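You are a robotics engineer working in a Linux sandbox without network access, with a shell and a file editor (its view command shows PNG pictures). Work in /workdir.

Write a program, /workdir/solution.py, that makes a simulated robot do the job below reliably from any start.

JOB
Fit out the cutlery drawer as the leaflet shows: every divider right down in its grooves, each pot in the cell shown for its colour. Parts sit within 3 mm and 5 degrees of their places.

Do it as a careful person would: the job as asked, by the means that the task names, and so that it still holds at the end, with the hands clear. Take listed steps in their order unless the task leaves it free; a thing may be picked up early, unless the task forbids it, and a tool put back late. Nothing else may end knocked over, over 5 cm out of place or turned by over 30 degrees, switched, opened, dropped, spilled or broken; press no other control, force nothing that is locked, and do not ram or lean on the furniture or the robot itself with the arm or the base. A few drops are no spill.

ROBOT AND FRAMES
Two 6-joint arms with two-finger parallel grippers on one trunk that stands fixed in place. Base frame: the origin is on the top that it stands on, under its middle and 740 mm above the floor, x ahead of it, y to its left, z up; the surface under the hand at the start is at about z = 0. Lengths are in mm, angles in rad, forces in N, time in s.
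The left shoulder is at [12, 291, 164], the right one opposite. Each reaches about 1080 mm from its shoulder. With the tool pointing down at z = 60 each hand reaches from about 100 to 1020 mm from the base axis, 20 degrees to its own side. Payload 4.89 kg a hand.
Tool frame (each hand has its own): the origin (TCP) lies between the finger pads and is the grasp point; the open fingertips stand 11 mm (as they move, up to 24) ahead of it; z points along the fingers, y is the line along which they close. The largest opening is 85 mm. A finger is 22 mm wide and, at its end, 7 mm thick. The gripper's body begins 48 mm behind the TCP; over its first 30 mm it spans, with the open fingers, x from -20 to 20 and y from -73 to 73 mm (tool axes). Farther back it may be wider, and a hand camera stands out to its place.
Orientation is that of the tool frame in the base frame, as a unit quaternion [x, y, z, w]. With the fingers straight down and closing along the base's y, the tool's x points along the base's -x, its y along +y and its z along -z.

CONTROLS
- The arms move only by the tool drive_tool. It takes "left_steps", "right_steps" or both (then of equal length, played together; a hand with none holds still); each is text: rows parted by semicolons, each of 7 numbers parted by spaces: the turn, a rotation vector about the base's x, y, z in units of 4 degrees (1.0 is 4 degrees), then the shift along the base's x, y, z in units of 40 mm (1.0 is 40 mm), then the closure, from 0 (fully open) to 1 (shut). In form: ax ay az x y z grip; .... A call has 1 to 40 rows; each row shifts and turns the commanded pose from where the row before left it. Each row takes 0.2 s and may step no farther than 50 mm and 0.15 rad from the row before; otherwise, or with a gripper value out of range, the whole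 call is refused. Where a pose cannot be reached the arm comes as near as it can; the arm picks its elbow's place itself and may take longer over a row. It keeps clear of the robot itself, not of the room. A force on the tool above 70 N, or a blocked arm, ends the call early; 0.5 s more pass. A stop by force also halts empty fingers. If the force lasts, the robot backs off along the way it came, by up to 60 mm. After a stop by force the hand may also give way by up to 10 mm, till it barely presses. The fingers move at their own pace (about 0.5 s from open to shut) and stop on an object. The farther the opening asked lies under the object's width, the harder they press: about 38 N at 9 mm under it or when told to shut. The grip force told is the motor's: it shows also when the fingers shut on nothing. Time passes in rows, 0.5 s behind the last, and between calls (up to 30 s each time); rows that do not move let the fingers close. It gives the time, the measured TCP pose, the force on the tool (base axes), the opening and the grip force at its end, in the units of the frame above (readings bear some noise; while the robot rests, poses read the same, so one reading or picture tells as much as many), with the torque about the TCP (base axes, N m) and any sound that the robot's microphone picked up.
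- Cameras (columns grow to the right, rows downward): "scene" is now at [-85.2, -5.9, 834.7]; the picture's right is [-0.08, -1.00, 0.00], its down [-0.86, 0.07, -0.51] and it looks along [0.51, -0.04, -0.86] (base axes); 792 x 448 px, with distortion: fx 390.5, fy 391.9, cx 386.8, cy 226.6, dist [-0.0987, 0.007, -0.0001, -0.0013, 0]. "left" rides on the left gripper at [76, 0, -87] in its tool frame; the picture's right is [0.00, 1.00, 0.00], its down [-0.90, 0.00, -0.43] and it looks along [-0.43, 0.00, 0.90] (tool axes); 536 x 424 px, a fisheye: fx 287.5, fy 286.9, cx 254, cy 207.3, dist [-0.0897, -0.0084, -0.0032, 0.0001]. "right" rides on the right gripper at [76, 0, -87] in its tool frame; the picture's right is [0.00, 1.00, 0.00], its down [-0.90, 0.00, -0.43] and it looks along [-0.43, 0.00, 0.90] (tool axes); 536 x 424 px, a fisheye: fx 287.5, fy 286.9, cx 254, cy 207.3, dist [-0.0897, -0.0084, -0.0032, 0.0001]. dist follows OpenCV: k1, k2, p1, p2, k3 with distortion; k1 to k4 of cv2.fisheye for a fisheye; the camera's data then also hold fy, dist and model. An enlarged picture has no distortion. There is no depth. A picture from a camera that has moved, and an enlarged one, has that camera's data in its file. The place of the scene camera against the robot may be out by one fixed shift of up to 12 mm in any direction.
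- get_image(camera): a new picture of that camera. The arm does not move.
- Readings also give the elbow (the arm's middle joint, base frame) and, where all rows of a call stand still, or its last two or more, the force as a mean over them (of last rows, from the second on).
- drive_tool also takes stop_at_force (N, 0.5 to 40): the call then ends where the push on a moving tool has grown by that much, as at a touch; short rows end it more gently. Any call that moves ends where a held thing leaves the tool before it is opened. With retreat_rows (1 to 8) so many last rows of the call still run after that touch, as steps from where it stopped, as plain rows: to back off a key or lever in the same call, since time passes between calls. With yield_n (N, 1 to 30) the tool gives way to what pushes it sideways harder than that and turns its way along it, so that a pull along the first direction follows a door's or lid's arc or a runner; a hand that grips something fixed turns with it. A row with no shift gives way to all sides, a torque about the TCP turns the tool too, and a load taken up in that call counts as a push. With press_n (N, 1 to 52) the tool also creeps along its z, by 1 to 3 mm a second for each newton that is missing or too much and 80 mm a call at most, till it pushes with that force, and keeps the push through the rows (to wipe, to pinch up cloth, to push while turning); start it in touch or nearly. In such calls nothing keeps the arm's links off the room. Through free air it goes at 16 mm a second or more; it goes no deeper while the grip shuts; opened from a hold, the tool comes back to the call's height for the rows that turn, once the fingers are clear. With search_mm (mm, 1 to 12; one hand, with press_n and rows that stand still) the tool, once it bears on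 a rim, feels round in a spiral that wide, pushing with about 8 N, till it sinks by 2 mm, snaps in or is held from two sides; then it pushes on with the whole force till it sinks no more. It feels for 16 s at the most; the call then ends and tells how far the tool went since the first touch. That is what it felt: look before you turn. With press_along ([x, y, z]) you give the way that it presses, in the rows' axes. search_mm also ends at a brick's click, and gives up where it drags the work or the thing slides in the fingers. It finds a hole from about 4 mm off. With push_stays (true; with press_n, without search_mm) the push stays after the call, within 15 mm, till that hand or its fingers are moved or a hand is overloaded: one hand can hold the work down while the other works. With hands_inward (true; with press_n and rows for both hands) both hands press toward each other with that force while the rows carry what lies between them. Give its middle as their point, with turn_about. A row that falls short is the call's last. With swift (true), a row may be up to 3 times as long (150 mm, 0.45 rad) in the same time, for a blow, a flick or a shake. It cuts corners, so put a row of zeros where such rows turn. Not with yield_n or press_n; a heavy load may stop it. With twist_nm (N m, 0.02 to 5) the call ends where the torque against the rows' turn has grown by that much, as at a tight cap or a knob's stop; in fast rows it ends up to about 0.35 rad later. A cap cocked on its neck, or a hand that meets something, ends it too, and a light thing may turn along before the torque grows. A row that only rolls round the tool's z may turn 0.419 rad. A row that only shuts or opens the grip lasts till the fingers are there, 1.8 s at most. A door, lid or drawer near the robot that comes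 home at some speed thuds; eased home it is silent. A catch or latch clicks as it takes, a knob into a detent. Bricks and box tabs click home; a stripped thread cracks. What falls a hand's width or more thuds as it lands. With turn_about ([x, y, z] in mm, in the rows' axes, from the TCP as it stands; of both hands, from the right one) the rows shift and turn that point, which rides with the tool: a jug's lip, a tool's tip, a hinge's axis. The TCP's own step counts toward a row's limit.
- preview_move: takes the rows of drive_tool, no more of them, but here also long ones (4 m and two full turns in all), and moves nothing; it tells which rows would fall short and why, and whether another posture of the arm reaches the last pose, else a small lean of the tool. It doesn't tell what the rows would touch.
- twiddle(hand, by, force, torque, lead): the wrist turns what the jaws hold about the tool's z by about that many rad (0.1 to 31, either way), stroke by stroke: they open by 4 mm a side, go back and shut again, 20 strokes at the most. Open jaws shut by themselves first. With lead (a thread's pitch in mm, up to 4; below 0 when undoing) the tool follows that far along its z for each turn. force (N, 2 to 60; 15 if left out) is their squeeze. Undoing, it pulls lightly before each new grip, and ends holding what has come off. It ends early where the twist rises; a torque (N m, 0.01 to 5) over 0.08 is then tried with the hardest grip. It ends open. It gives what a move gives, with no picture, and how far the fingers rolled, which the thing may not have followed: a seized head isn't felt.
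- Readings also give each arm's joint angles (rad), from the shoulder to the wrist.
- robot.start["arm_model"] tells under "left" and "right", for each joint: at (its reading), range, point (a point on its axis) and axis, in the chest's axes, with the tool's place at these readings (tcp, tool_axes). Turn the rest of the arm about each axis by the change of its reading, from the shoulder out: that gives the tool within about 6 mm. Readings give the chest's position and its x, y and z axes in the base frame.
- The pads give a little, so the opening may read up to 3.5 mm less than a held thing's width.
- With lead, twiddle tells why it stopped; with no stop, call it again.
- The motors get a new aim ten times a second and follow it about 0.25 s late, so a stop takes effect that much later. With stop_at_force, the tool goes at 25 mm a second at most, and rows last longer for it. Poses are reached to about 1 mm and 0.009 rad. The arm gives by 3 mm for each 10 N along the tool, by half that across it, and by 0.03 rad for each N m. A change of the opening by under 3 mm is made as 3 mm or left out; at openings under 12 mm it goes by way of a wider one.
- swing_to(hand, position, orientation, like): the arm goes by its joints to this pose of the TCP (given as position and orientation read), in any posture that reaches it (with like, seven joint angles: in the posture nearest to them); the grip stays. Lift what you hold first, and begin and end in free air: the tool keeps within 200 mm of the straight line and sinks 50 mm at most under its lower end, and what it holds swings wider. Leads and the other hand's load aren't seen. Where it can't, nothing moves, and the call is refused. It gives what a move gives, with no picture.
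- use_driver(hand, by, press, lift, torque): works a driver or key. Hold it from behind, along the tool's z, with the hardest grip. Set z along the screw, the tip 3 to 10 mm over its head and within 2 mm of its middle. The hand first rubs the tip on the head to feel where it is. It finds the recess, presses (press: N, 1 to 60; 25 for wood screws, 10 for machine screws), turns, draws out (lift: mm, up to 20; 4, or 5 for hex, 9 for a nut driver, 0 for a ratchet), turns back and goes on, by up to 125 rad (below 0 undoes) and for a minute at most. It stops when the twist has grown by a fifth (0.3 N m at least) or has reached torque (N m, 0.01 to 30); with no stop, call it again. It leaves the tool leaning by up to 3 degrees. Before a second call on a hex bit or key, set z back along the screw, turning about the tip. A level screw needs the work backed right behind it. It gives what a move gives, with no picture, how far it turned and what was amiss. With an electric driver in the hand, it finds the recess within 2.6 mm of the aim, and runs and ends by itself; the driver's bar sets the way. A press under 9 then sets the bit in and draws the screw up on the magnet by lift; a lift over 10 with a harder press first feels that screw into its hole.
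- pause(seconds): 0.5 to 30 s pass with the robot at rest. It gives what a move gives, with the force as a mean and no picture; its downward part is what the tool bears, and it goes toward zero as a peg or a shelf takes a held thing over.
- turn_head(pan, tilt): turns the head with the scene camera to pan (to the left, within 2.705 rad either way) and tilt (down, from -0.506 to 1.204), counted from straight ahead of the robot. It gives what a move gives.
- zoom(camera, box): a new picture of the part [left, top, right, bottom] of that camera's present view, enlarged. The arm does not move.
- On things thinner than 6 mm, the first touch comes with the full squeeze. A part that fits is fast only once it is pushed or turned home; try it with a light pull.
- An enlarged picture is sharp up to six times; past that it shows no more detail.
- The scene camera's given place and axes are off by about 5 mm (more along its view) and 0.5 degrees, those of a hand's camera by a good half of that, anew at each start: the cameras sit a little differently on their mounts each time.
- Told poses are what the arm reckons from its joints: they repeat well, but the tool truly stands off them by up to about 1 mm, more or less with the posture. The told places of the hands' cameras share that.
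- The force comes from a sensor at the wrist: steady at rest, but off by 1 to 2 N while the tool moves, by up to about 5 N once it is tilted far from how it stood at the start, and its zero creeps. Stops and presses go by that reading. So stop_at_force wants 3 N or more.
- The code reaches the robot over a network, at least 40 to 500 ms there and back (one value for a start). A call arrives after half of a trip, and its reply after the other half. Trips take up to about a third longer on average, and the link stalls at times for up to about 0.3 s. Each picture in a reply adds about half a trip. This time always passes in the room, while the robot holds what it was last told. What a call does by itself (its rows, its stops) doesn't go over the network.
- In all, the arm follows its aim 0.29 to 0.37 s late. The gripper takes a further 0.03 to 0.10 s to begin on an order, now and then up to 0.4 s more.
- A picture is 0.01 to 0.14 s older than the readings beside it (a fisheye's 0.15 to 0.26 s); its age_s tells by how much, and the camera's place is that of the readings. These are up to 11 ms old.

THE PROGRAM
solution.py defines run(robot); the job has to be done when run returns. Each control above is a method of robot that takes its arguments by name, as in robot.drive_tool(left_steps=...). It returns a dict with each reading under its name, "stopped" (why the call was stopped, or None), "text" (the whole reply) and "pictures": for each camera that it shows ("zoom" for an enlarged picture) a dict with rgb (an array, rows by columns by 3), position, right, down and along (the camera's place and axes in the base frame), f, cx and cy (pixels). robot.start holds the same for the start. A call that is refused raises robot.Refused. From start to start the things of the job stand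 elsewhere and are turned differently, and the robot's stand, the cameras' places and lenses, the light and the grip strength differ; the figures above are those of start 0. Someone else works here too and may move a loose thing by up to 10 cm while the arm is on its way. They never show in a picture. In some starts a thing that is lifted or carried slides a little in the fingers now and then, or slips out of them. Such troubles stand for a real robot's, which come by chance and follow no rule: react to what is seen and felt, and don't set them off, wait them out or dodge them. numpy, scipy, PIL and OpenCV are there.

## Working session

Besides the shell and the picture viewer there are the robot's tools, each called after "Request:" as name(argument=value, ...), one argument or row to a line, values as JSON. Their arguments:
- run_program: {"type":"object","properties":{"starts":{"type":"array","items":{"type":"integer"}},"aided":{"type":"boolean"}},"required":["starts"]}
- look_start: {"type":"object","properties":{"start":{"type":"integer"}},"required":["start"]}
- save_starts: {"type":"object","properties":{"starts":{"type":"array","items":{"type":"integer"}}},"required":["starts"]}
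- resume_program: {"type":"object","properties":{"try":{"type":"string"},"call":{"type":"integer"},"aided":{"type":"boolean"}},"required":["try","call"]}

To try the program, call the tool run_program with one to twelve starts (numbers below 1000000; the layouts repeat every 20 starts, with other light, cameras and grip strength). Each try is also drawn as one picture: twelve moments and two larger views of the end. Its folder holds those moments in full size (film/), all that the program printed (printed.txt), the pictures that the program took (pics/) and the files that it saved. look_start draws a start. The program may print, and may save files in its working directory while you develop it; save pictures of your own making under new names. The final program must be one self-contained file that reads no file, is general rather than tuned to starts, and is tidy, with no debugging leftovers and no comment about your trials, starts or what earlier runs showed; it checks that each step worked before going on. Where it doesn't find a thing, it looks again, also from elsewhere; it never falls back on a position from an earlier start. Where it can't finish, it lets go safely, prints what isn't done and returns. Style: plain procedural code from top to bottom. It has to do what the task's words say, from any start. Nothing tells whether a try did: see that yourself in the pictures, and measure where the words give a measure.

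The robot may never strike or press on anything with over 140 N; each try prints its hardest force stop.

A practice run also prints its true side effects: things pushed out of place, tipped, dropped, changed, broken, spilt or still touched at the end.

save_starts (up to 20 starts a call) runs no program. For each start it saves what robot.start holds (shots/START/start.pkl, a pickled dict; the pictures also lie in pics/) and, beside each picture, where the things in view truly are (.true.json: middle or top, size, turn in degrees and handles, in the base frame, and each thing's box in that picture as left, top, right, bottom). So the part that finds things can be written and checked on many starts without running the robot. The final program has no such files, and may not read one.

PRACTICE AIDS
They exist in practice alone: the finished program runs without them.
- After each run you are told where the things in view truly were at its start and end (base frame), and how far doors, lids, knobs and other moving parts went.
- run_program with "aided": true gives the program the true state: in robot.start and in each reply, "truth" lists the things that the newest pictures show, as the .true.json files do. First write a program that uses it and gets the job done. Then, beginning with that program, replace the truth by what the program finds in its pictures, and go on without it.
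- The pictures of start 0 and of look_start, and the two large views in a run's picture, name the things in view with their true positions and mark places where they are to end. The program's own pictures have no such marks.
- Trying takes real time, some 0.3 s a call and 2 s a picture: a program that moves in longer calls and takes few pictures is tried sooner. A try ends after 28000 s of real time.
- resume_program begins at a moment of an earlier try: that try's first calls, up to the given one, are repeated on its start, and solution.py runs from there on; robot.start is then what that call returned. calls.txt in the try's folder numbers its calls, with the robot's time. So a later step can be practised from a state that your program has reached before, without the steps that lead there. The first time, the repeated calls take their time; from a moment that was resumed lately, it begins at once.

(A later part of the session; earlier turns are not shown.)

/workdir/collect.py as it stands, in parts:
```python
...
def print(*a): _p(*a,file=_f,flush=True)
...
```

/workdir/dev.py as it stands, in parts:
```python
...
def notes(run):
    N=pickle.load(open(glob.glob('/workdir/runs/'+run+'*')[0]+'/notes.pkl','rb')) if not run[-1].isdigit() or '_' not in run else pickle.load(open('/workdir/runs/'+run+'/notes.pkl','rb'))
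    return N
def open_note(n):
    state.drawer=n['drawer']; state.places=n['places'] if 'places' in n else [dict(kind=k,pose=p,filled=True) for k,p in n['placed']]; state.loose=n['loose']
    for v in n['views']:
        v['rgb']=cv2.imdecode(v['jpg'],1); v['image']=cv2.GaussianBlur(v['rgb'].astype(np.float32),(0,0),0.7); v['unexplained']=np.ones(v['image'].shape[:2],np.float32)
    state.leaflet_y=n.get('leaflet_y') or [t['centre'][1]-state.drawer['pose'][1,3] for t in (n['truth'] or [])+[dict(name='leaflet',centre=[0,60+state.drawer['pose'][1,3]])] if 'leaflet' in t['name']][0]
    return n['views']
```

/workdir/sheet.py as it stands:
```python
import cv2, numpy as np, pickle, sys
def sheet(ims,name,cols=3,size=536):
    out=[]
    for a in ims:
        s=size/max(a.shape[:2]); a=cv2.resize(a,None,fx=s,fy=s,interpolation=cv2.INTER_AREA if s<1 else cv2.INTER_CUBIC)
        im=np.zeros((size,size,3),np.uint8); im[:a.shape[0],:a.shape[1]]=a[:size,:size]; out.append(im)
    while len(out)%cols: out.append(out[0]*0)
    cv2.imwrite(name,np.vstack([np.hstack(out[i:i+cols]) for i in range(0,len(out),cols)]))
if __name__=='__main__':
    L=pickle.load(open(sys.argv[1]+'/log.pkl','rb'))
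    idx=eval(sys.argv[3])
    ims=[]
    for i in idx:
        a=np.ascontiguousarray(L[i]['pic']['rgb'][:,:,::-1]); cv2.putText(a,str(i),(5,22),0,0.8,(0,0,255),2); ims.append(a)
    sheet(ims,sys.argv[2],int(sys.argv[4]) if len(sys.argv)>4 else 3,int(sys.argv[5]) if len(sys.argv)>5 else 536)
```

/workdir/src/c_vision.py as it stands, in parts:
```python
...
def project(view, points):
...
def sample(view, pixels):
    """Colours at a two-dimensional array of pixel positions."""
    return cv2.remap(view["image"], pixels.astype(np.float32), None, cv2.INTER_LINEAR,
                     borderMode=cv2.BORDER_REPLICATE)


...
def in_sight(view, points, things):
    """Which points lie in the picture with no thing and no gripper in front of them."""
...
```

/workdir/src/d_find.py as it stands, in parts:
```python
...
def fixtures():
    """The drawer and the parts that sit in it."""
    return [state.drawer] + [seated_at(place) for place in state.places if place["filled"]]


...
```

View /workdir/v/a.png

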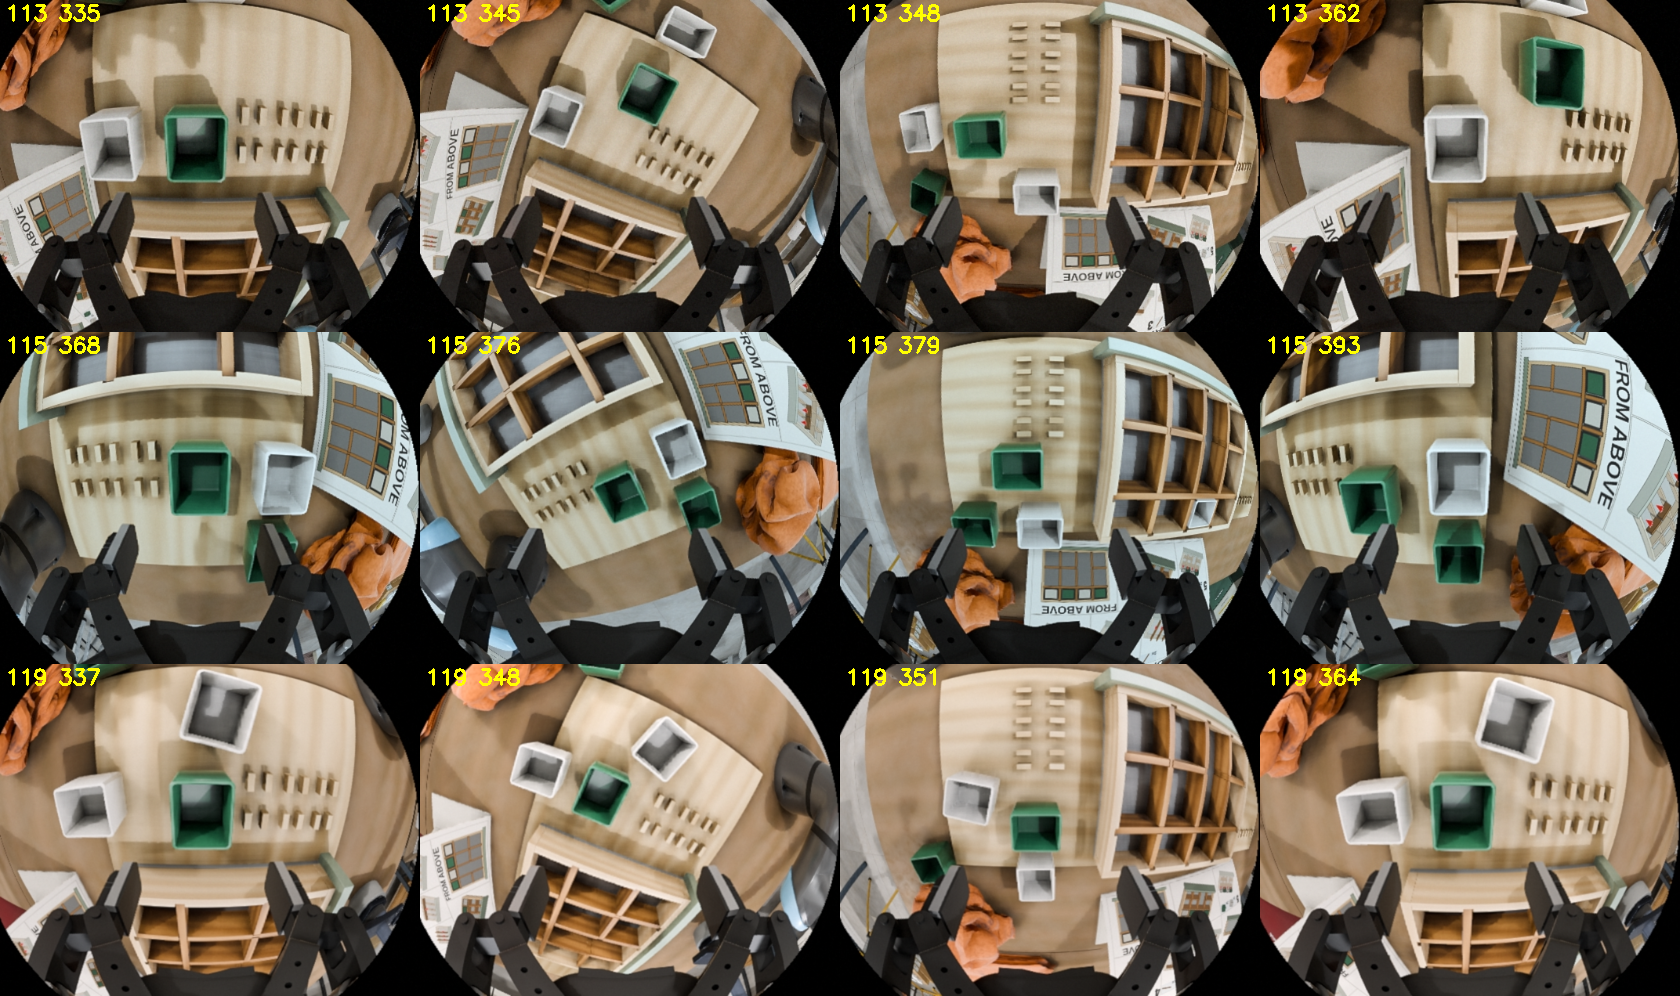

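Request:
run_program(
  starts=[120,121,122,123,124,125,126,127,128,129],
)

```text
start 120: the program ran to its end; ended at 799 s after 425 calls; force stops 0; side effects: none; picture: runs/041_start120/film.png
truly, at the start (base frame, mm): lengthwise divider middle [370.0, 205.0, 37.0], turned -90.0 degrees; lengthwise divider middle [370.0, 250.0, 37.0], turned -90.0 degrees; lengthwise divider middle [370.0, 295.0, 37.0], turned -90.0 degrees; cross divider middle [370.0, 340.0, 37.0], turned 0.0 degrees; short divider middle [260.0, -265.0, 37.0], turned -90.0 degrees; short divider middle [305.0, -265.0, 37.0], turned -90.0 degrees; short divider middle [350.0, -265.0, 37.0], turned -90.0 degrees; green pot middle [417.0, -282.0, 39.0], turned 99.0 degrees; white pot middle [495.0, -265.0, 39.0], turned -90.0 degrees; green pot middle [468.0, -455.0, 33.0], turned -33.0 degrees; white pot middle [410.0, -365.0, 39.0], turned -90.0 degrees; cutlery drawer leaflet middle [654.0, 115.0, 133.0], turned -91.0 degrees; orange t-shirt middle [672.0, -434.0, 44.0], its own corners (two of the hem, then the upper outer ends) [[680.0, -527.0, 3.0], [654.0, -423.0, 2.0], [801.0, -514.0, 12.0], [613.0, -502.0, 1.0]], the middle of its top edge [704.0, -323.0, 5.0], 12% lying open; drawer box middle [366.0, -15.0, 52.0], turned -90.0 degrees; drawer parts board middle [370.0, -15.0, 13.0], turned -90.0 degrees
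truly, at the end (base frame, mm): lengthwise divider middle [375.0, -93.0, 45.0], turned -90.0 degrees; lengthwise divider middle [376.0, -15.0, 45.0], turned -90.0 degrees; lengthwise divider middle [375.0, 62.0, 45.0], turned -90.0 degrees; cross divider middle [433.0, -16.0, 45.0], turned -90.0 degrees; short divider middle [335.0, -132.0, 45.0], turned -90.0 degrees; short divider middle [335.0, 101.0, 45.0], turned -90.0 degrees; short divider middle [335.0, -54.0, 45.0], turned -90.0 degrees; green pot middle [466.0, 101.0, 47.0], turned 89.0 degrees; white pot middle [466.0, 23.0, 47.0], turned -91.0 degrees; green pot middle [466.0, -54.0, 47.0], turned -90.0 degrees; white pot middle [467.0, -132.0, 47.0], turned -90.0 degrees; orange t-shirt middle [672.0, -434.0, 44.0], its own corners (two of the hem, then the upper outer ends) [[680.0, -527.0, 3.0], [654.0, -423.0, 2.0], [801.0, -514.0, 12.0], [613.0, -502.0, 1.0]], the middle of its top edge [704.0, -323.0, 5.0], 12% lying open
The drawer is fitted out.

start 121: the program ran to its end; ended at 755 s after 411 calls; force stops 0; side effects: none; picture: runs/041_start121/film.png
truly, at the start (base frame, mm): lengthwise divider middle [370.0, 205.0, 37.0], turned -90.0 degrees; lengthwise divider middle [370.0, 250.0, 37.0], turned -90.0 degrees; lengthwise divider middle [370.0, 295.0, 37.0], turned -90.0 degrees; cross divider middle [370.0, 340.0, 37.0], turned 0.0 degrees; short divider middle [260.0, -265.0, 37.0], turned -90.0 degrees; short divider middle [305.0, -265.0, 37.0], turned -90.0 degrees; short divider middle [350.0, -265.0, 37.0], turned -90.0 degrees; green pot middle [410.0, -265.0, 39.0], turned -90.0 degrees; white pot middle [495.0, -265.0, 39.0], turned -90.0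 degrees; green pot middle [514.0, -460.0, 27.0], turned 95.0 degrees; white pot middle [443.0, -339.0, 39.0], turned 178.0 degrees; cutlery drawer leaflet middle [700.0, 70.0, 133.0], turned -95.0 degrees; orange t-shirt middle [672.0, -434.0, 44.0], its own corners (two of the hem, then the upper outer ends) [[680.0, -527.0, 3.0], [654.0, -423.0, 2.0], [801.0, -514.0, 12.0], [613.0, -502.0, 1.0]], the middle of its top edge [704.0, -323.0, 5.0], 12% lying open; drawer box middle [366.0, -15.0, 52.0], turned -90.0 degrees; drawer parts board middle [370.0, -15.0, 13.0], turned -90.0 degrees
truly, at the end (base frame, mm): lengthwise divider middle [375.0, -93.0, 45.0], turned -90.0 degrees; lengthwise divider middle [375.0, -15.0, 45.0], turned -90.0 degrees; lengthwise divider middle [375.0, 62.0, 45.0], turned -90.0 degrees; cross divider middle [433.0, -16.0, 45.0], turned 90.0 degrees; short divider middle [335.0, -131.0, 45.0], turned -90.0 degrees; short divider middle [335.0, -54.0, 45.0], turned -90.0 degrees; short divider middle [335.0, 101.0, 45.0], turned -90.0 degrees; green pot middle [465.0, 99.0, 47.0], turned -90.0 degrees; white pot middle [466.0, 23.0, 47.0], turned -90.0 degrees; green pot middle [466.0, -54.0, 47.0], turned 90.0 degrees; white pot middle [466.0, -131.0, 47.0], turned 90.0 degrees; orange t-shirt middle [672.0, -434.0, 44.0], its own corners (two of the hem, then the upper outer ends) [[680.0, -527.0, 3.0], [654.0, -423.0, 2.0], [801.0, -514.0, 12.0], [613.0, -502.0, 1.0]], the middle of its top edge [704.0, -323.0, 5.0], 12% lying open
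The drawer is fitted out.

start 122: the program ran to its end; ended at 886 s after 440 calls; force stops 0; side effects: none; picture: runs/041_start122/film.png
truly, at the start (base frame, mm): lengthwise divider middle [370.0, 305.0, 37.0], turned -90.0 degrees; lengthwise divider middle [370.0, 350.0, 37.0], turned -90.0 degrees; lengthwise divider middle [370.0, 395.0, 37.0], turned -90.0 degrees; cross divider middle [370.0, 440.0, 37.0], turned 0.0 degrees; short divider middle [260.0, -165.0, 37.0], turned -90.0 degrees; short divider middle [305.0, -165.0, 37.0], turned -90.0 degrees; short divider middle [350.0, -165.0, 37.0], turned -90.0 degrees; green pot middle [410.0, -165.0, 39.0], turned -90.0 degrees; white pot middle [545.0, -188.0, 35.0], turned 0.0 degrees; green pot middle [440.0, -359.0, 27.0], turned -120.0 degrees; white pot middle [410.0, -265.0, 39.0], turned -90.0 degrees; cutlery drawer leaflet middle [654.0, 188.0, 133.0], turned -92.0 degrees; orange t-shirt middle [672.0, -334.0, 44.0], its own corners (two of the hem, then the upper outer ends) [[680.0, -427.0, 3.0], [654.0, -323.0, 2.0], [801.0, -414.0, 12.0], [613.0, -402.0, 1.0]], the middle of its top edge [704.0, -223.0, 5.0], 12% lying open; drawer box middle [366.0, 85.0, 52.0], turned -90.0 degrees; drawer parts board middle [370.0, 85.0, 13.0], turned -90.0 degrees
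truly, at the end (base frame, mm): lengthwise divider middle [375.0, 8.0, 45.0], turned -90.0 degrees; lengthwise divider middle [375.0, 85.0, 45.0], turned -90.0 degrees; lengthwise divider middle [375.0, 162.0, 45.0], turned -90.0 degrees; cross divider middle [433.0, 85.0, 45.0], turned 90.0 degrees; short divider middle [335.0, -31.0, 45.0], turned -90.0 degrees; short divider middle [335.0, 46.0, 45.0], turned -90.0 degrees; short divider middle [335.0, 201.0, 45.0], turned -90.0 degrees; green pot middle [466.0, 202.0, 47.0], turned -89.0 degrees; white pot middle [466.0, 123.0, 47.0], turned -89.0 degrees; green pot middle [467.0, 46.0, 47.0], turned -90.0 degrees; white pot middle [467.0, -31.0, 47.0], turned -89.0 degrees
Trying again: a cross divider slipped out of the fingers.
Trying again: the fingers did not close on a green pot.
The drawer is fitted out.

start 123: the program ran to its end; ended at 851 s after 415 calls; force stops 0; side effects: none; picture: runs/041_start123/film.png
truly, at the start (base frame, mm): lengthwise divider middle [320.0, 205.0, 37.0], turned -90.0 degrees; lengthwise divider middle [320.0, 250.0, 37.0], turned -90.0 degrees; lengthwise divider middle [320.0, 295.0, 37.0], turned -90.0 degrees; cross divider middle [320.0, 340.0, 37.0], turned 0.0 degrees; short divider middle [210.0, -265.0, 37.0], turned -90.0 degrees; short divider middle [255.0, -265.0, 37.0], turned -90.0 degrees; short divider middle [300.0, -265.0, 37.0], turned -90.0 degrees; green pot middle [360.0, -265.0, 39.0], turned -90.0 degrees; white pot middle [445.0, -265.0, 39.0], turned -90.0 degrees; green pot middle [478.0, -361.0, 39.0], turned 177.0 degrees; white pot middle [389.0, -455.0, 27.0], turned -73.0 degrees; cutlery drawer leaflet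 middle [641.0, 64.0, 133.0], turned -93.0 degrees; orange t-shirt middle [622.0, -433.0, 44.0], its own corners (two of the hem, then the upper outer ends) [[630.0, -527.0, 3.0], [604.0, -423.0, 2.0], [751.0, -514.0, 12.0], [563.0, -502.0, 1.0]], the middle of its top edge [654.0, -323.0, 5.0], 12% lying open; drawer box middle [316.0, -15.0, 52.0], turned -90.0 degrees; drawer parts board middle [320.0, -15.0, 13.0], turned -90.0 degrees
truly, at the end (base frame, mm): lengthwise divider middle [326.0, -92.0, 45.0], turned -90.0 degrees; lengthwise divider middle [326.0, -15.0, 45.0], turned -90.0 degrees; lengthwise divider middle [325.0, 62.0, 45.0], turned -90.0 degrees; cross divider middle [383.0, -15.0, 45.0], turned 90.0 degrees; short divider middle [285.0, -131.0, 45.0], turned -90.0 degrees; short divider middle [286.0, -53.0, 45.0], turned -90.0 degrees; short divider middle [285.0, 102.0, 45.0], turned -90.0 degrees; green pot middle [416.0, 101.0, 47.0], turned -90.0 degrees; white pot middle [416.0, 24.0, 47.0], turned -90.0 degrees; green pot middle [415.0, -54.0, 47.0], turned 90.0 degrees; white pot middle [416.0, -131.0, 47.0], turned -90.0 degrees; orange t-shirt middle [622.0, -433.0, 44.0], its own corners (two of the hem, then the upper outer ends) [[630.0, -527.0, 3.0], [604.0, -423.0, 2.0], [751.0, -514.0, 12.0], [563.0, -502.0, 1.0]], the middle of its top edge [654.0, -323.0, 5.0], 12% lying open
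The drawer is fitted out.

start 124: the program ran to its end; ended at 765 s after 443 calls; force stops 0; side effects: none; picture: runs/041_start124/film.png
truly, at the start (base frame, mm): lengthwise divider middle [370.0, 305.0, 37.0], turned -90.0 degrees; lengthwise divider middle [370.0, 350.0, 37.0], turned -90.0 degrees; lengthwise divider middle [370.0, 395.0, 37.0], turned -90.0 degrees; cross divider middle [370.0, 440.0, 37.0], turned 0.0 degrees; short divider middle [260.0, -165.0, 37.0], turned -90.0 degrees; short divider middle [305.0, -165.0, 37.0], turned -90.0 degrees; short divider middle [350.0, -165.0, 37.0], turned -90.0 degrees; green pot middle [410.0, -165.0, 39.0], turned -90.0 degrees; white pot middle [501.0, -178.0, 39.0], turned -112.0 degrees; green pot middle [522.0, -285.0, 39.0], turned -38.0 degrees; white pot middle [395.0, -332.0, 36.0], turned 54.0 degrees; orange t-shirt middle [672.0, -334.0, 44.0], its own corners (two of the hem, then the upper outer ends) [[680.0, -427.0, 3.0], [654.0, -323.0, 2.0], [801.0, -414.0, 12.0], [613.0, -402.0, 1.0]], the middle of its top edge [704.0, -223.0, 5.0], 12% lying open; cutlery drawer leaflet middle [670.0, 202.0, 133.0], turned -88.0 degrees; folded orange t-shirt middle [984.0, -302.0, 29.0], turned 1.0 degrees; folded orange t-shirt middle [979.0, -285.0, 9.0], turned -1.0 degrees; drawer box middle [366.0, 85.0, 52.0], turned -90.0 degrees
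truly, at the end (base frame, mm): lengthwise divider middle [375.0, 7.0, 45.0], turned -90.0 degrees; lengthwise divider middle [375.0, 85.0, 45.0], turned -90.0 degrees; lengthwise divider middle [375.0, 162.0, 45.0], turned -90.0 degrees; cross divider middle [433.0, 85.0, 45.0], turned -90.0 degrees; short divider middle [335.0, -32.0, 45.0], turned -90.0 degrees; short divider middle [335.0, 201.0, 45.0], turned -90.0 degrees; short divider middle [335.0, 47.0, 45.0], turned -90.0 degrees; green pot middle [466.0, 201.0, 47.0], turned -89.0 degrees; white pot middle [465.0, -31.0, 47.0], turned -90.0 degrees; green pot middle [467.0, 46.0, 47.0], turned -89.0 degrees; white pot middle [466.0, 125.0, 47.0], turned 90.0 degrees
Trying again: a lengthwise divider slipped out of the fingers.
The drawer is fitted out.

start 125: the program ran to its end; ended at 798 s after 408 calls; force stops 0; side effects: none; picture: runs/041_start125/film.png
truly, at the start (base frame, mm): lengthwise divider middle [370.0, 255.0, 37.0], turned -90.0 degrees; lengthwise divider middle [370.0, 300.0, 37.0], turned -90.0 degrees; lengthwise divider middle [370.0, 345.0, 37.0], turned -90.0 degrees; cross divider middle [370.0, 390.0, 37.0], turned 0.0 degrees; short divider middle [260.0, -215.0, 37.0], turned -90.0 degrees; short divider middle [305.0, -215.0, 37.0], turned -90.0 degrees; short divider middle [350.0, -215.0, 37.0], turned -90.0 degrees; green pot middle [410.0, -215.0, 39.0], turned -90.0 degrees; white pot middle [528.0, -235.0, 39.0], turned -160.0 degrees; green pot middle [496.0, -414.0, 27.0], turned 131.0 degrees; white pot middle [402.0, -385.0, 35.0], turned -111.0 degrees; cutlery drawer leaflet middle [674.0, 62.0, 133.0], turned -94.0 degrees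; orange t-shirt middle [672.0, -384.0, 44.0], its own corners (two of the hem, then the upper outer ends) [[680.0, -477.0, 3.0], [654.0, -373.0, 2.0], [801.0, -464.0, 12.0], [613.0, -452.0, 1.0]], the middle of its top edge [704.0, -273.0, 5.0], 12% lying open; drawer box middle [366.0, 35.0, 52.0], turned -90.0 degrees; drawer parts board middle [370.0, 35.0, 13.0], turned -90.0 degrees
truly, at the end (base frame, mm): lengthwise divider middle [375.0, -42.0, 45.0], turned -90.0 degrees; lengthwise divider middle [375.0, 35.0, 45.0], turned -90.0 degrees; lengthwise divider middle [375.0, 112.0, 45.0], turned -90.0 degrees; cross divider middle [433.0, 35.0, 45.0], turned 90.0 degrees; short divider middle [335.0, -81.0, 45.0], turned -90.0 degrees; short divider middle [335.0, -3.0, 45.0], turned -90.0 degrees; short divider middle [335.0, 151.0, 45.0], turned -90.0 degrees; green pot middle [465.0, 150.0, 47.0], turned -90.0 degrees; white pot middle [465.0, -81.0, 47.0], turned -90.0 degrees; green pot middle [465.0, -4.0, 47.0], turned 90.0 degrees; white pot middle [465.0, 73.0, 47.0], turned -90.0 degrees; orange t-shirt middle [672.0, -384.0, 44.0], its own corners (two of the hem, then the upper outer ends) [[680.0, -477.0, 3.0], [654.0, -373.0, 2.0], [801.0, -464.0, 12.0], [613.0, -452.0, 1.0]], the middle of its top edge [704.0, -273.0, 5.0], 12% lying open
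The drawer is fitted out.

start 126: the program ran to its end; ended at 1673 s after 836 calls; force stops 0; side effects: crew tee was pushed out of place; picture: runs/041_start126/film.png
truly, at the start (base frame, mm): lengthwise divider middle [370.0, 105.0, 37.0], turned -90.0 degrees; lengthwise divider middle [370.0, 150.0, 37.0], turned -90.0 degrees; lengthwise divider middle [370.0, 195.0, 37.0], turned -90.0 degrees; cross divider middle [370.0, 240.0, 37.0], turned 0.0 degrees; short divider middle [260.0, -365.0, 37.0], turned -90.0 degrees; short divider middle [305.0, -365.0, 37.0], turned -90.0 degrees; short divider middle [350.0, -365.0, 37.0], turned -90.0 degrees; green pot middle [410.0, -365.0, 39.0], turned -90.0 degrees; white pot middle [488.0, -388.0, 39.0], turned 7.0 degrees; green pot middle [550.0, -465.0, 34.0], turned 95.0 degrees; white pot middle [410.0, -465.0, 39.0], turned -90.0 degrees; drawer box middle [366.0, -115.0, 52.0], turned -90.0 degrees; drawer parts board middle [370.0, -115.0, 13.0], turned -90.0 degrees; orange t-shirt middle [672.0, -534.0, 44.0], its own corners (two of the hem, then the upper outer ends) [[680.0, -627.0, 3.0], [654.0, -523.0, 2.0], [801.0, -614.0, 12.0], [613.0, -602.0, 1.0]], the middle of its top edge [704.0, -423.0, 5.0], 12% lying open; cutlery drawer leaflet middle [683.0, -109.0, 133.0], turned -91.0 degrees
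truly, at the end (base frame, mm): lengthwise divider middle [375.0, -193.0, 45.0], turned -90.0 degrees; lengthwise divider middle [375.0, -115.0, 45.0], turned -90.0 degrees; lengthwise divider middle [375.0, -38.0, 45.0], turned -90.0 degrees; cross divider middle [433.0, -116.0, 45.0], turned 90.0 degrees; short divider middle [335.0, -232.0, 45.0], turned -90.0 degrees; short divider middle [335.0, -154.0, 45.0], turned -90.0 degrees; short divider middle [335.0, 1.0, 45.0], turned -90.0 degrees; green pot middle [410.0, -362.0, 39.0], turned -79.0 degrees; white pot middle [468.0, -77.0, 47.0], turned 90.0 degrees; green pot middle [467.0, 1.0, 47.0], turned 90.0 degrees; white pot middle [411.0, -465.0, 39.0], turned -89.0 degrees
Trying again: a green pot is no longer where it was seen.
Trying again: the drawer could not be made out.
Trying again: the drawer could not be made out.
Trying again: the drawer could not be made out.
Trying again: the drawer could not be made out.
Trying again: the drawer could not be made out.
Trying again: the drawer could not be made out.
Trying again: the drawer could not be made out.
Trying again: the drawer could not be made out.
Trying again: the drawer could not be made out.
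Trying again: the drawer could not be made out.
Trying again: the drawer could not be made out.
Trying again: the drawer could not be made out.
Not done: too many attempts failed in a row. Still to fit: green pot, white pot.

start 127: the program ran to its end; ended at 787 s after 454 calls; force stops 0; side effects: none; picture: runs/041_start127/film.png
truly, at the start (base frame, mm): lengthwise divider middle [320.0, 205.0, 37.0], turned -90.0 degrees; lengthwise divider middle [320.0, 250.0, 37.0], turned -90.0 degrees; lengthwise divider middle [320.0, 295.0, 37.0], turned -90.0 degrees; cross divider middle [320.0, 340.0, 37.0], turned 0.0 degrees; short divider middle [210.0, -265.0, 37.0], turned -90.0 degrees; short divider middle [255.0, -265.0, 37.0], turned -90.0 degrees; short divider middle [300.0, -265.0, 37.0], turned -90.0 degrees; green pot middle [360.0, -265.0, 39.0], turned -90.0 degrees; white pot middle [440.0, -339.0, 39.0], turned -1.0 degrees; green pot middle [480.0, -438.0, 35.0], turned 65.0 degrees; white pot middle [379.0, -450.0, 33.0], turned 129.0 degrees; cutlery drawer leaflet middle [632.0, 102.0, 133.0], turned -88.0 degrees; orange t-shirt middle [622.0, -434.0, 44.0], its own corners (two of the hem, then the upper outer ends) [[630.0, -527.0, 3.0], [604.0, -423.0, 2.0], [751.0, -514.0, 12.0], [563.0, -502.0, 1.0]], the middle of its top edge [654.0, -323.0, 5.0], 12% lying open; drawer box middle [316.0, -15.0, 52.0], turned -90.0 degrees; drawer parts board middle [320.0, -15.0, 13.0], turned -90.0 degrees
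truly, at the end (base frame, mm): lengthwise divider middle [325.0, -93.0, 45.0], turned -90.0 degrees; lengthwise divider middle [325.0, -15.0, 45.0], turned -90.0 degrees; lengthwise divider middle [325.0, 62.0, 45.0], turned -90.0 degrees; cross divider middle [383.0, -15.0, 45.0], turned -90.0 degrees; short divider middle [285.0, -131.0, 45.0], turned -90.0 degrees; short divider middle [285.0, -53.0, 45.0], turned -90.0 degrees; short divider middle [285.0, 102.0, 45.0], turned -90.0 degrees; green pot middle [417.0, -53.0, 47.0], turned -90.0 degrees; white pot middle [415.0, 23.0, 47.0], turned -90.0 degrees; green pot middle [416.0, 101.0, 47.0], turned 89.0 degrees; white pot middle [416.0, -131.0, 47.0], turned 88.0 degrees; orange t-shirt middle [622.0, -434.0, 44.0], its own corners (two of the hem, then the upper outer ends) [[630.0, -527.0, 3.0], [604.0, -423.0, 2.0], [751.0, -514.0, 12.0], [563.0, -502.0, 1.0]], the middle of its top edge [654.0, -323.0, 5.0], 12% lying open
The drawer is fitted out.

start 128: the program ran to its end; ended at 912 s after 460 calls; force stops 0; side effects: none; picture: runs/041_start128/film.png
truly, at the start (base frame, mm): lengthwise divider middle [370.0, 205.0, 37.0], turned -90.0 degrees; lengthwise divider middle [370.0, 250.0, 37.0], turned -90.0 degrees; lengthwise divider middle [370.0, 295.0, 37.0], turned -90.0 degrees; cross divider middle [370.0, 340.0, 37.0], turned 0.0 degrees; short divider middle [260.0, -265.0, 37.0], turned -90.0 degrees; short divider middle [305.0, -265.0, 37.0], turned -90.0 degrees; short divider middle [350.0, -265.0, 37.0], turned -90.0 degrees; green pot middle [410.0, -265.0, 39.0], turned -90.0 degrees; white pot middle [521.0, -285.0, 39.0], turned -31.0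 degrees; green pot middle [486.0, -450.0, 27.0], turned -1.0 degrees; white pot middle [410.0, -365.0, 39.0], turned -90.0 degrees; orange t-shirt middle [672.0, -433.0, 44.0], its own corners (two of the hem, then the upper outer ends) [[680.0, -527.0, 3.0], [654.0, -423.0, 2.0], [801.0, -514.0, 12.0], [613.0, -502.0, 1.0]], the middle of its top edge [704.0, -323.0, 5.0], 12% lying open; cutlery drawer leaflet middle [675.0, 4.0, 133.0], turned -93.0 degrees; drawer box middle [366.0, -15.0, 52.0], turned -90.0 degrees; drawer parts board middle [370.0, -15.0, 13.0], turned -90.0 degrees
truly, at the end (base frame, mm): lengthwise divider middle [375.0, -92.0, 45.0], turned -90.0 degrees; lengthwise divider middle [376.0, -15.0, 45.0], turned -90.0 degrees; lengthwise divider middle [375.0, 62.0, 45.0], turned -90.0 degrees; cross divider middle [433.0, -15.0, 45.0], turned 90.0 degrees; short divider middle [335.0, -131.0, 45.0], turned -90.0 degrees; short divider middle [336.0, -53.0, 45.0], turned -90.0 degrees; short divider middle [335.0, 102.0, 45.0], turned -90.0 degrees; green pot middle [466.0, 102.0, 47.0], turned -89.0 degrees; white pot middle [466.0, 23.0, 47.0], turned -90.0 degrees; green pot middle [467.0, -53.0, 47.0], turned -90.0 degrees; white pot middle [465.0, -131.0, 47.0], turned -90.0 degrees; orange t-shirt middle [672.0, -433.0, 44.0], its own corners (two of the hem, then the upper outer ends) [[680.0, -527.0, 3.0], [654.0, -423.0, 2.0], [801.0, -514.0, 12.0], [613.0, -502.0, 1.0]], the middle of its top edge [704.0, -323.0, 5.0], 12% lying open
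Trying again: a lengthwise divider slipped out of the fingers.
Trying again: a green pot slipped out of the fingers.
The drawer is fitted out.

start 129: the program ran to its end; ended at 861 s after 402 calls; force stops 0; side effects: none; picture: runs/041_start129/film.png
truly, at the start (base frame, mm): lengthwise divider middle [370.0, 255.0, 37.0], turned -90.0 degrees; lengthwise divider middle [370.0, 300.0, 37.0], turned -90.0 degrees; lengthwise divider middle [370.0, 345.0, 37.0], turned -90.0 degrees; cross divider middle [370.0, 390.0, 37.0], turned 0.0 degrees; short divider middle [260.0, -215.0, 37.0], turned -90.0 degrees; short divider middle [305.0, -215.0, 37.0], turned -90.0 degrees; short divider middle [350.0, -215.0, 37.0], turned -90.0 degrees; green pot middle [410.0, -215.0, 39.0], turned -90.0 degrees; white pot middle [495.0, -215.0, 39.0], turned -90.0 degrees; green pot middle [514.0, -389.0, 35.0], turned -49.0 degrees; white pot middle [400.0, -379.0, 36.0], turned 70.0 degrees; cutlery drawer leaflet middle [656.0, 38.0, 133.0], turned -89.0 degrees; orange t-shirt middle [672.0, -383.0, 44.0], its own corners (two of the hem, then the upper outer ends) [[680.0, -477.0, 3.0], [654.0, -373.0, 2.0], [801.0, -464.0, 12.0], [613.0, -452.0, 1.0]], the middle of its top edge [704.0, -273.0, 5.0], 12% lying open; drawer box middle [366.0, 35.0, 52.0], turned -90.0 degrees; drawer parts board middle [370.0, 35.0, 13.0], turned -90.0 degrees
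truly, at the end (base frame, mm): lengthwise divider middle [375.0, -43.0, 45.0], turned -90.0 degrees; lengthwise divider middle [376.0, 35.0, 45.0], turned -90.0 degrees; lengthwise divider middle [375.0, 112.0, 45.0], turned -90.0 degrees; cross divider middle [433.0, 35.0, 45.0], turned -90.0 degrees; short divider middle [335.0, -81.0, 45.0], turned -90.0 degrees; short divider middle [335.0, -4.0, 45.0], turned -90.0 degrees; short divider middle [335.0, 152.0, 45.0], turned -90.0 degrees; green pot middle [466.0, 150.0, 47.0], turned -90.0 degrees; white pot middle [466.0, -82.0, 47.0], turned -89.0 degrees; green pot middle [466.0, -4.0, 47.0], turned -88.0 degrees; white pot middle [466.0, 72.0, 47.0], turned 90.0 degrees; orange t-shirt middle [672.0, -383.0, 44.0], its own corners (two of the hem, then the upper outer ends) [[680.0, -477.0, 3.0], [654.0, -373.0, 2.0], [801.0, -464.0, 12.0], [613.0, -452.0, 1.0]], the middle of its top edge [704.0, -273.0, 5.0], 12% lying open
The drawer is fitted out.
```

```bash
cd /workdir; ls runs/041_start126/pics | grep png | sed 's/.png//' | awk -F_ '$1>340 && $1<560' | tr '\n' ' '; echo; awk '$1>=320 && $1<=470 && $4!="preview_move" {printf "%s:%s:%s ",$1,$2,substr($4,1,3)}' runs/041_start126/calls.txt
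```

```text
345_right 346_zoom 353_right 363_right 364_zoom 376_right 377_zoom 383_right 389_right 392_right 395_right 398_zoom 405_right 415_right 416_zoom 425_right 426_zoom 432_right 442_right 443_zoom 444_scene 455_right 458_right 461_right 465_zoom 471_right 482_right 483_zoom 494_right 495_zoom 496_scene 507_right 510_right 513_right 516_zoom 523_right 533_right 534_zoom 535_scene 546_right 549_right 552_right 555_zoom 
320:519.0:dri 322:520.8:dri 323:525.4:dri 324:526.6:dri 325:528.3:dri 326:528.4:get 327:528.5:zoo 328:530.7:dri 329:532.5:dri 330:533.8:dri 331:535.2:dri 332:536.5:dri 333:539.3:dri 334:540.6:dri 335:542.3:dri 336:543.5:dri 337:544.6:dri 338:544.7:get 339:544.8:zoo 342:550.7:dri 343:551.9:dri 344:553.3:dri 345:553.3:get 346:554.6:dri 348:555.8:dri 349:560.3:dri 350:560.4:get 352:565.0:dri 353:565.1:get 355:569.8:dri 356:569.9:get 357:575.1:dri 358:579.7:dri 359:579.7:zoo 362:613.8:dri 363:615.0:dri 364:616.3:dri 365:616.4:get 366:619.3:dri 367:623.6:dri 368:625.2:dri 369:627.3:dri 371:628.9:dri 372:631.7:dri 373:632.8:dri 374:634.6:dri 375:634.6:get 376:634.7:zoo 377:637.1:dri 378:638.9:dri 379:641.1:dri 380:642.4:dri 381:644.2:dri 382:645.3:dri 383:646.5:dri 384:646.5:get 385:646.6:zoo 388:654.8:dri 389:655.9:dri 390:657.1:dri 391:657.1:get 392:660.0:dri 393:664.3:dri 394:665.7:dri 395:667.8:dri 397:669.4:dri 398:672.0:dri 399:673.1:dri 400:674.9:dri 401:674.9:get 402:675.0:zoo 403:675.5:get 404:679.2:dri 405:681.8:dri 406:683.1:dri 407:686.6:dri 408:687.9:dri 409:689.7:dri 410:691.1:dri 412:692.5:dri 413:694.6:dri 414:694.7:get 416:699.4:dri 417:699.4:get 419:704.0:dri 420:704.1:get 421:709.4:dri 422:713.9:dri 423:714.0:zoo 426:747.9:dri 427:749.1:dri 428:750.4:dri 429:750.5:get 430:753.4:dri 431:757.7:dri 432:759.3:dri 433:761.4:dri 435:763.0:dri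 436:765.6:dri 437:766.7:dri 438:768.5:dri 439:768.5:get 440:768.6:zoo 441:771.1:dri 442:773.1:dri 443:774.4:dri 444:775.8:dri 445:777.1:dri 446:778.5:dri 447:779.8:dri 448:781.1:dri 449:782.3:dri 450:783.7:dri 451:783.7:get 452:783.9:zoo 453:784.4:get 454:787.9:dri 455:790.5:dri 456:791.8:dri 457:795.2:dri 458:796.6:dri 459:798.3:dri 460:799.7:dri 462:801.1:dri 463:803.2:dri 464:803.3:get 466:808.0:dri 467:808.0:get 469:812.6:dri 470:812.8:get 
```

View /workdir/runs/041_start126/film.png

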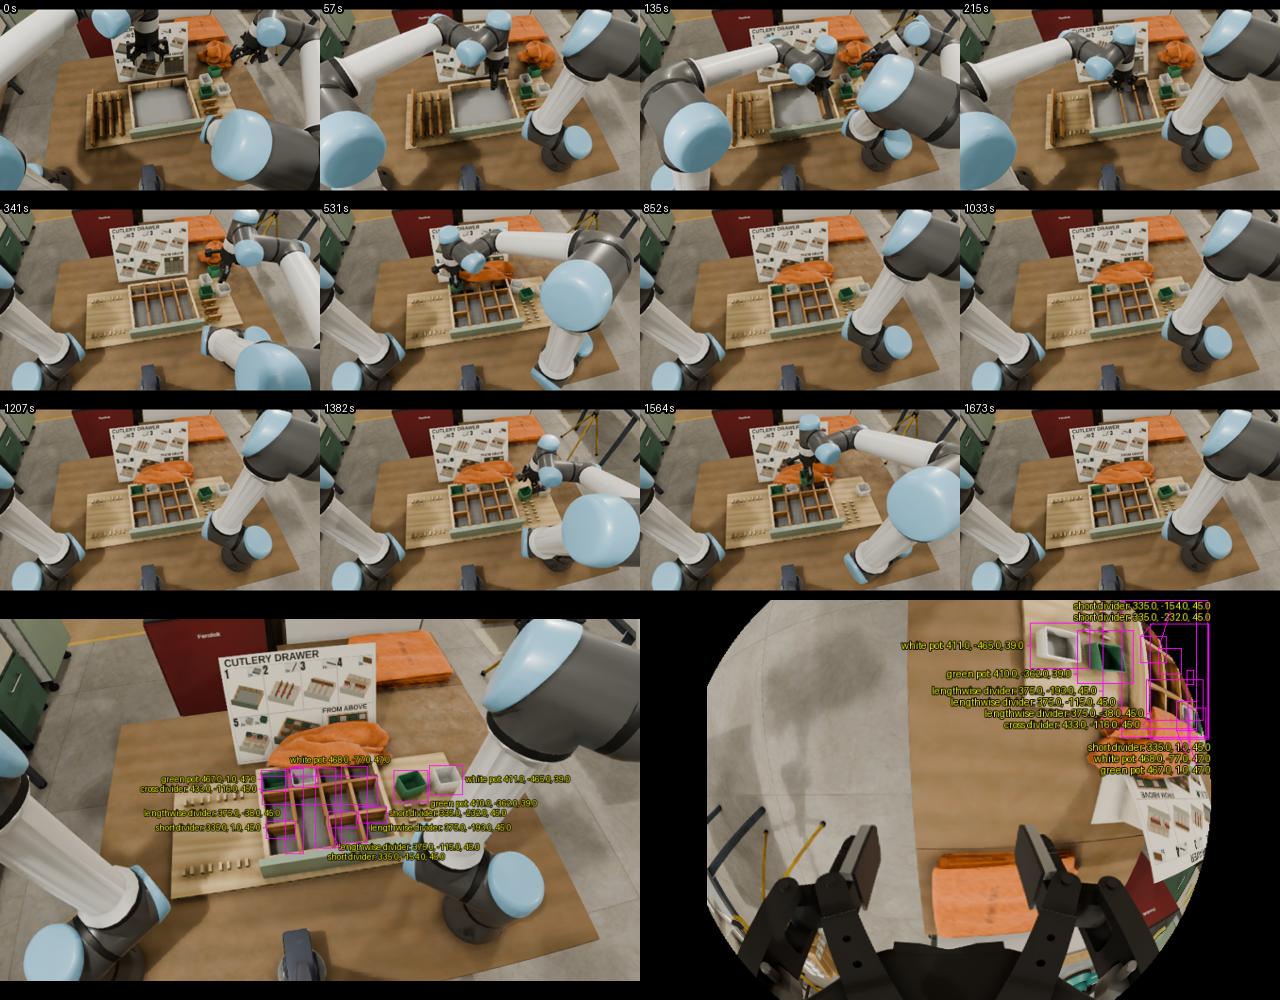

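```bash
cd /workdir && ls runs/041_start126/pics | grep png | sed 's/.png//' | awk -F_ '$1>215 && $1<347' | tr '\n' ' '; python - <<'EOF'
import cv2,numpy as np,glob,os
fs=[f for f in sorted(glob.glob('/workdir/runs/041_start126/pics/*.png')) if 300<int(os.path.basename(f)[:3])<365 and 'zoom' not in f][-6:]
fs+=glob.glob('/workdir/runs/041_start126/pics/44[23]_*.png')
ims=[]
for f in fs:
    im=cv2.resize(cv2.imread(f),(480,380)); cv2.putText(im,os.path.basename(f)[:3],(5,20),0,0.7,(0,255,255),2); ims.append(im)
while len(ims)%4: ims.append(ims[0]*0)
cv2.imwrite('/workdir/v/a.png',np.vstack([np.hstack(ims[i:i+4]) for i in range(0,len(ims),4)]))
EOF
echo; awk '$1>=268 && $1<=327 && $4!="preview_move" {printf "%s:%s:%s ",$1,$2,substr($4,1,3)}' runs/041_start126/calls.txt
```

```text
218_right 221_right 224_right 231_right 242_right 243_zoom 254_right 255_zoom 270_right 271_zoom 278_right 288_right 289_zoom 302_right 303_zoom 317_right 327_right 328_zoom 336_right 337_zoom 345_right 346_zoom 
268:443.3:get 269:443.4:zoo 279:451.5:dri 280:452.7:dri 281:454.0:dri 282:454.1:get 283:457.0:dri 284:461.3:dri 285:462.7:dri 286:464.8:dri 288:466.4:dri 289:468.6:dri 290:469.7:dri 291:471.4:dri 292:471.5:get 293:471.6:zoo 294:473.4:dri 295:475.2:dri 296:476.5:dri 297:477.9:dri 298:479.1:dri 299:480.6:dri 300:480.7:get 301:480.8:zoo 302:482.6:dri 303:484.4:dri 304:487.8:dri 305:489.2:dri 306:490.9:dri 307:492.3:dri 308:493.4:dri 309:493.5:get 310:493.6:zoo 313:500.9:dri 314:502.1:dri 315:503.6:dri 316:503.7:get 317:506.5:dri 318:510.9:dri 319:516.8:dri 320:519.0:dri 322:520.8:dri 323:525.4:dri 324:526.6:dri 325:528.3:dri 326:528.4:get 327:528.5:zoo 
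```

View /workdir/v/a.png

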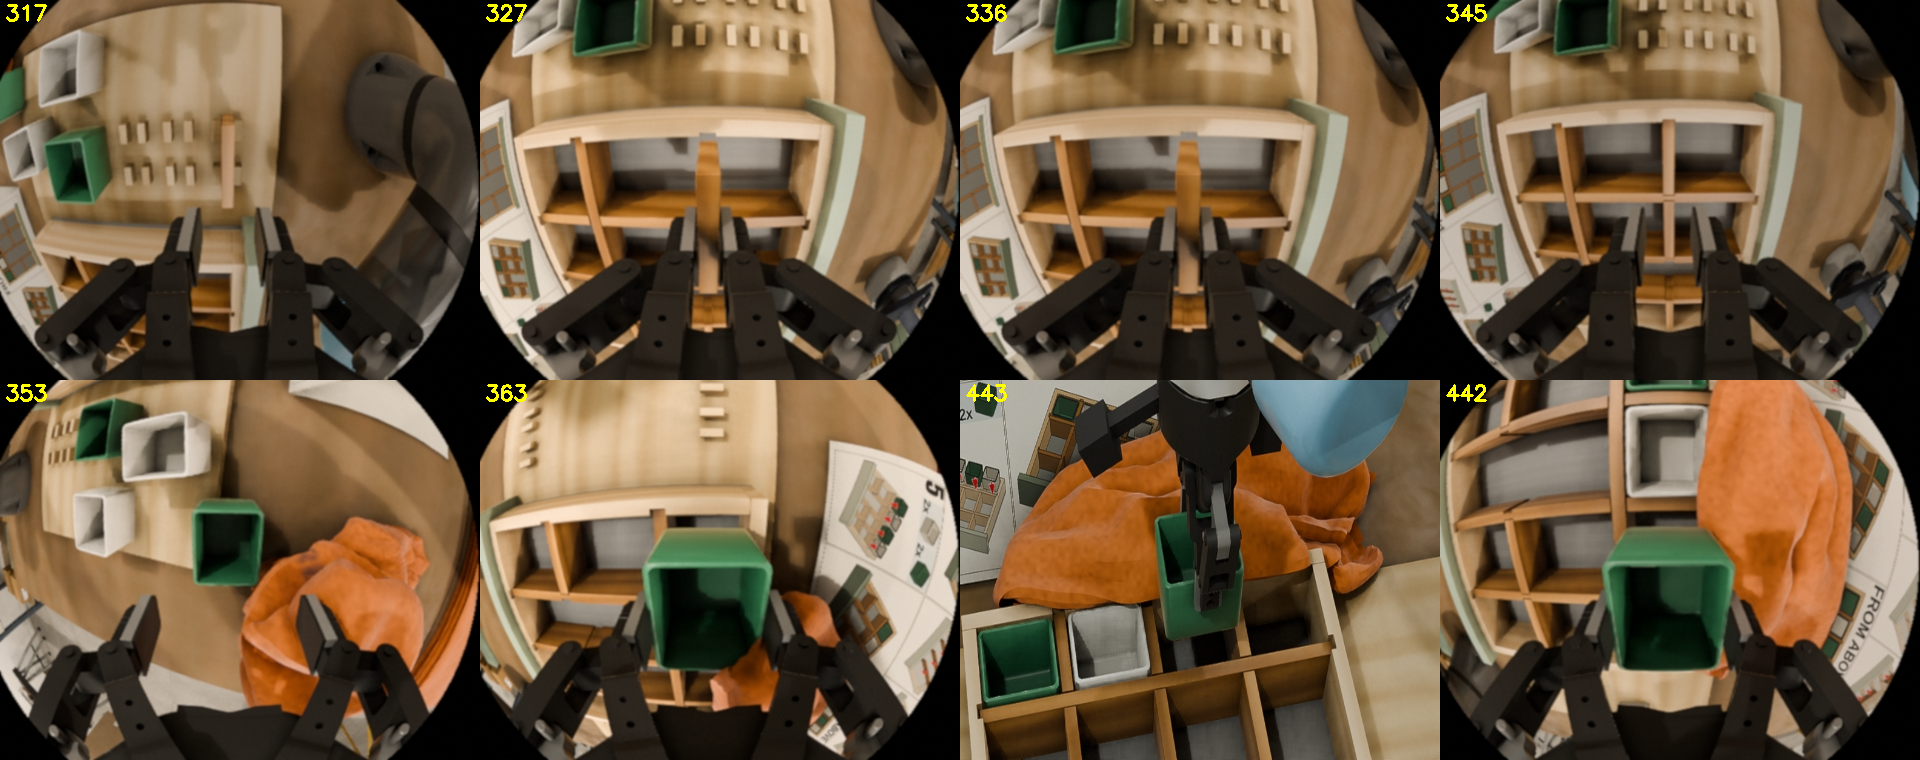

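```bash
cd /workdir && cat > t30.py <<'EOF'
from dev import *
rows=[]
for run in ('022_start6','021_start26','021_start46','036_start12','036_start16','028_start4'):
    try: N=notes(run)
    except Exception as e: print(run,e); continue
    n=[n for n in N if n['tag']=='survey' and any('pot' in t['kind'] for t in n['things'])][0]
    V=open_note(n)[:3]; things=[t for t in n['things'] if t['merit']>0.5]
    c=n['drawer']['pose'][:3,3]+(100,-330,0)
    ax=np.arange(220,-220,-2.0); Y,X=np.meshgrid(ax,ax); P=np.stack([X+c[0],Y+c[1],0*X+15],-1)
    ims=[]; R=[]
    for v in V:
        col=sample(v,project(v,P))/v['mount']['white']; ok=in_sight(v,P.reshape(-1,3),things+fixtures()).reshape(X.shape)
        ims.append((col[...,::-1].clip(0,255)*(0.3+0.7*ok[...,None])).astype(np.uint8))
        r,g,b=np.moveaxis(col+6,-1,0); R.append(np.where(ok,(r-g)/(r+g),np.nan))
    m=np.nan_to_num(np.fmin.reduce(R)); 
    ims.append(cv2.applyColorMap((m/0.5*255).clip(0,255).astype(np.uint8),cv2.COLORMAP_JET))
    print(run,np.percentile(m[10:40,170:200],[5,50,95]),np.percentile(m[130:200,100:200],[50,95,99.9]))
    rows.append(np.hstack(ims))
cv2.imwrite('v/a.png',np.hstack([np.vstack(rows[:3]),np.vstack(rows[3:6])]))
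EOF
export OMP_NUM_THREADS=1; python t30.py
```

```text
022_start6 [0.21 0.26 0.32] [0.09 0.1  0.11]Traceback (most recent call last):
  File "/workdir/t30.py", line 6, in <module>
    n=[n for n in N if n['tag']=='survey' and any('pot' in t['kind'] for t in n['things'])][0]
      ~~~~~~~~~~~~~~~~~~~~~~~~~~~~~~~~~~~~~~~~~~~~~~~~~~~~~~~~~~~~~~~~~~~~~~~~~~~~~~~~~~~~~^^^
IndexError: list index out of range
```

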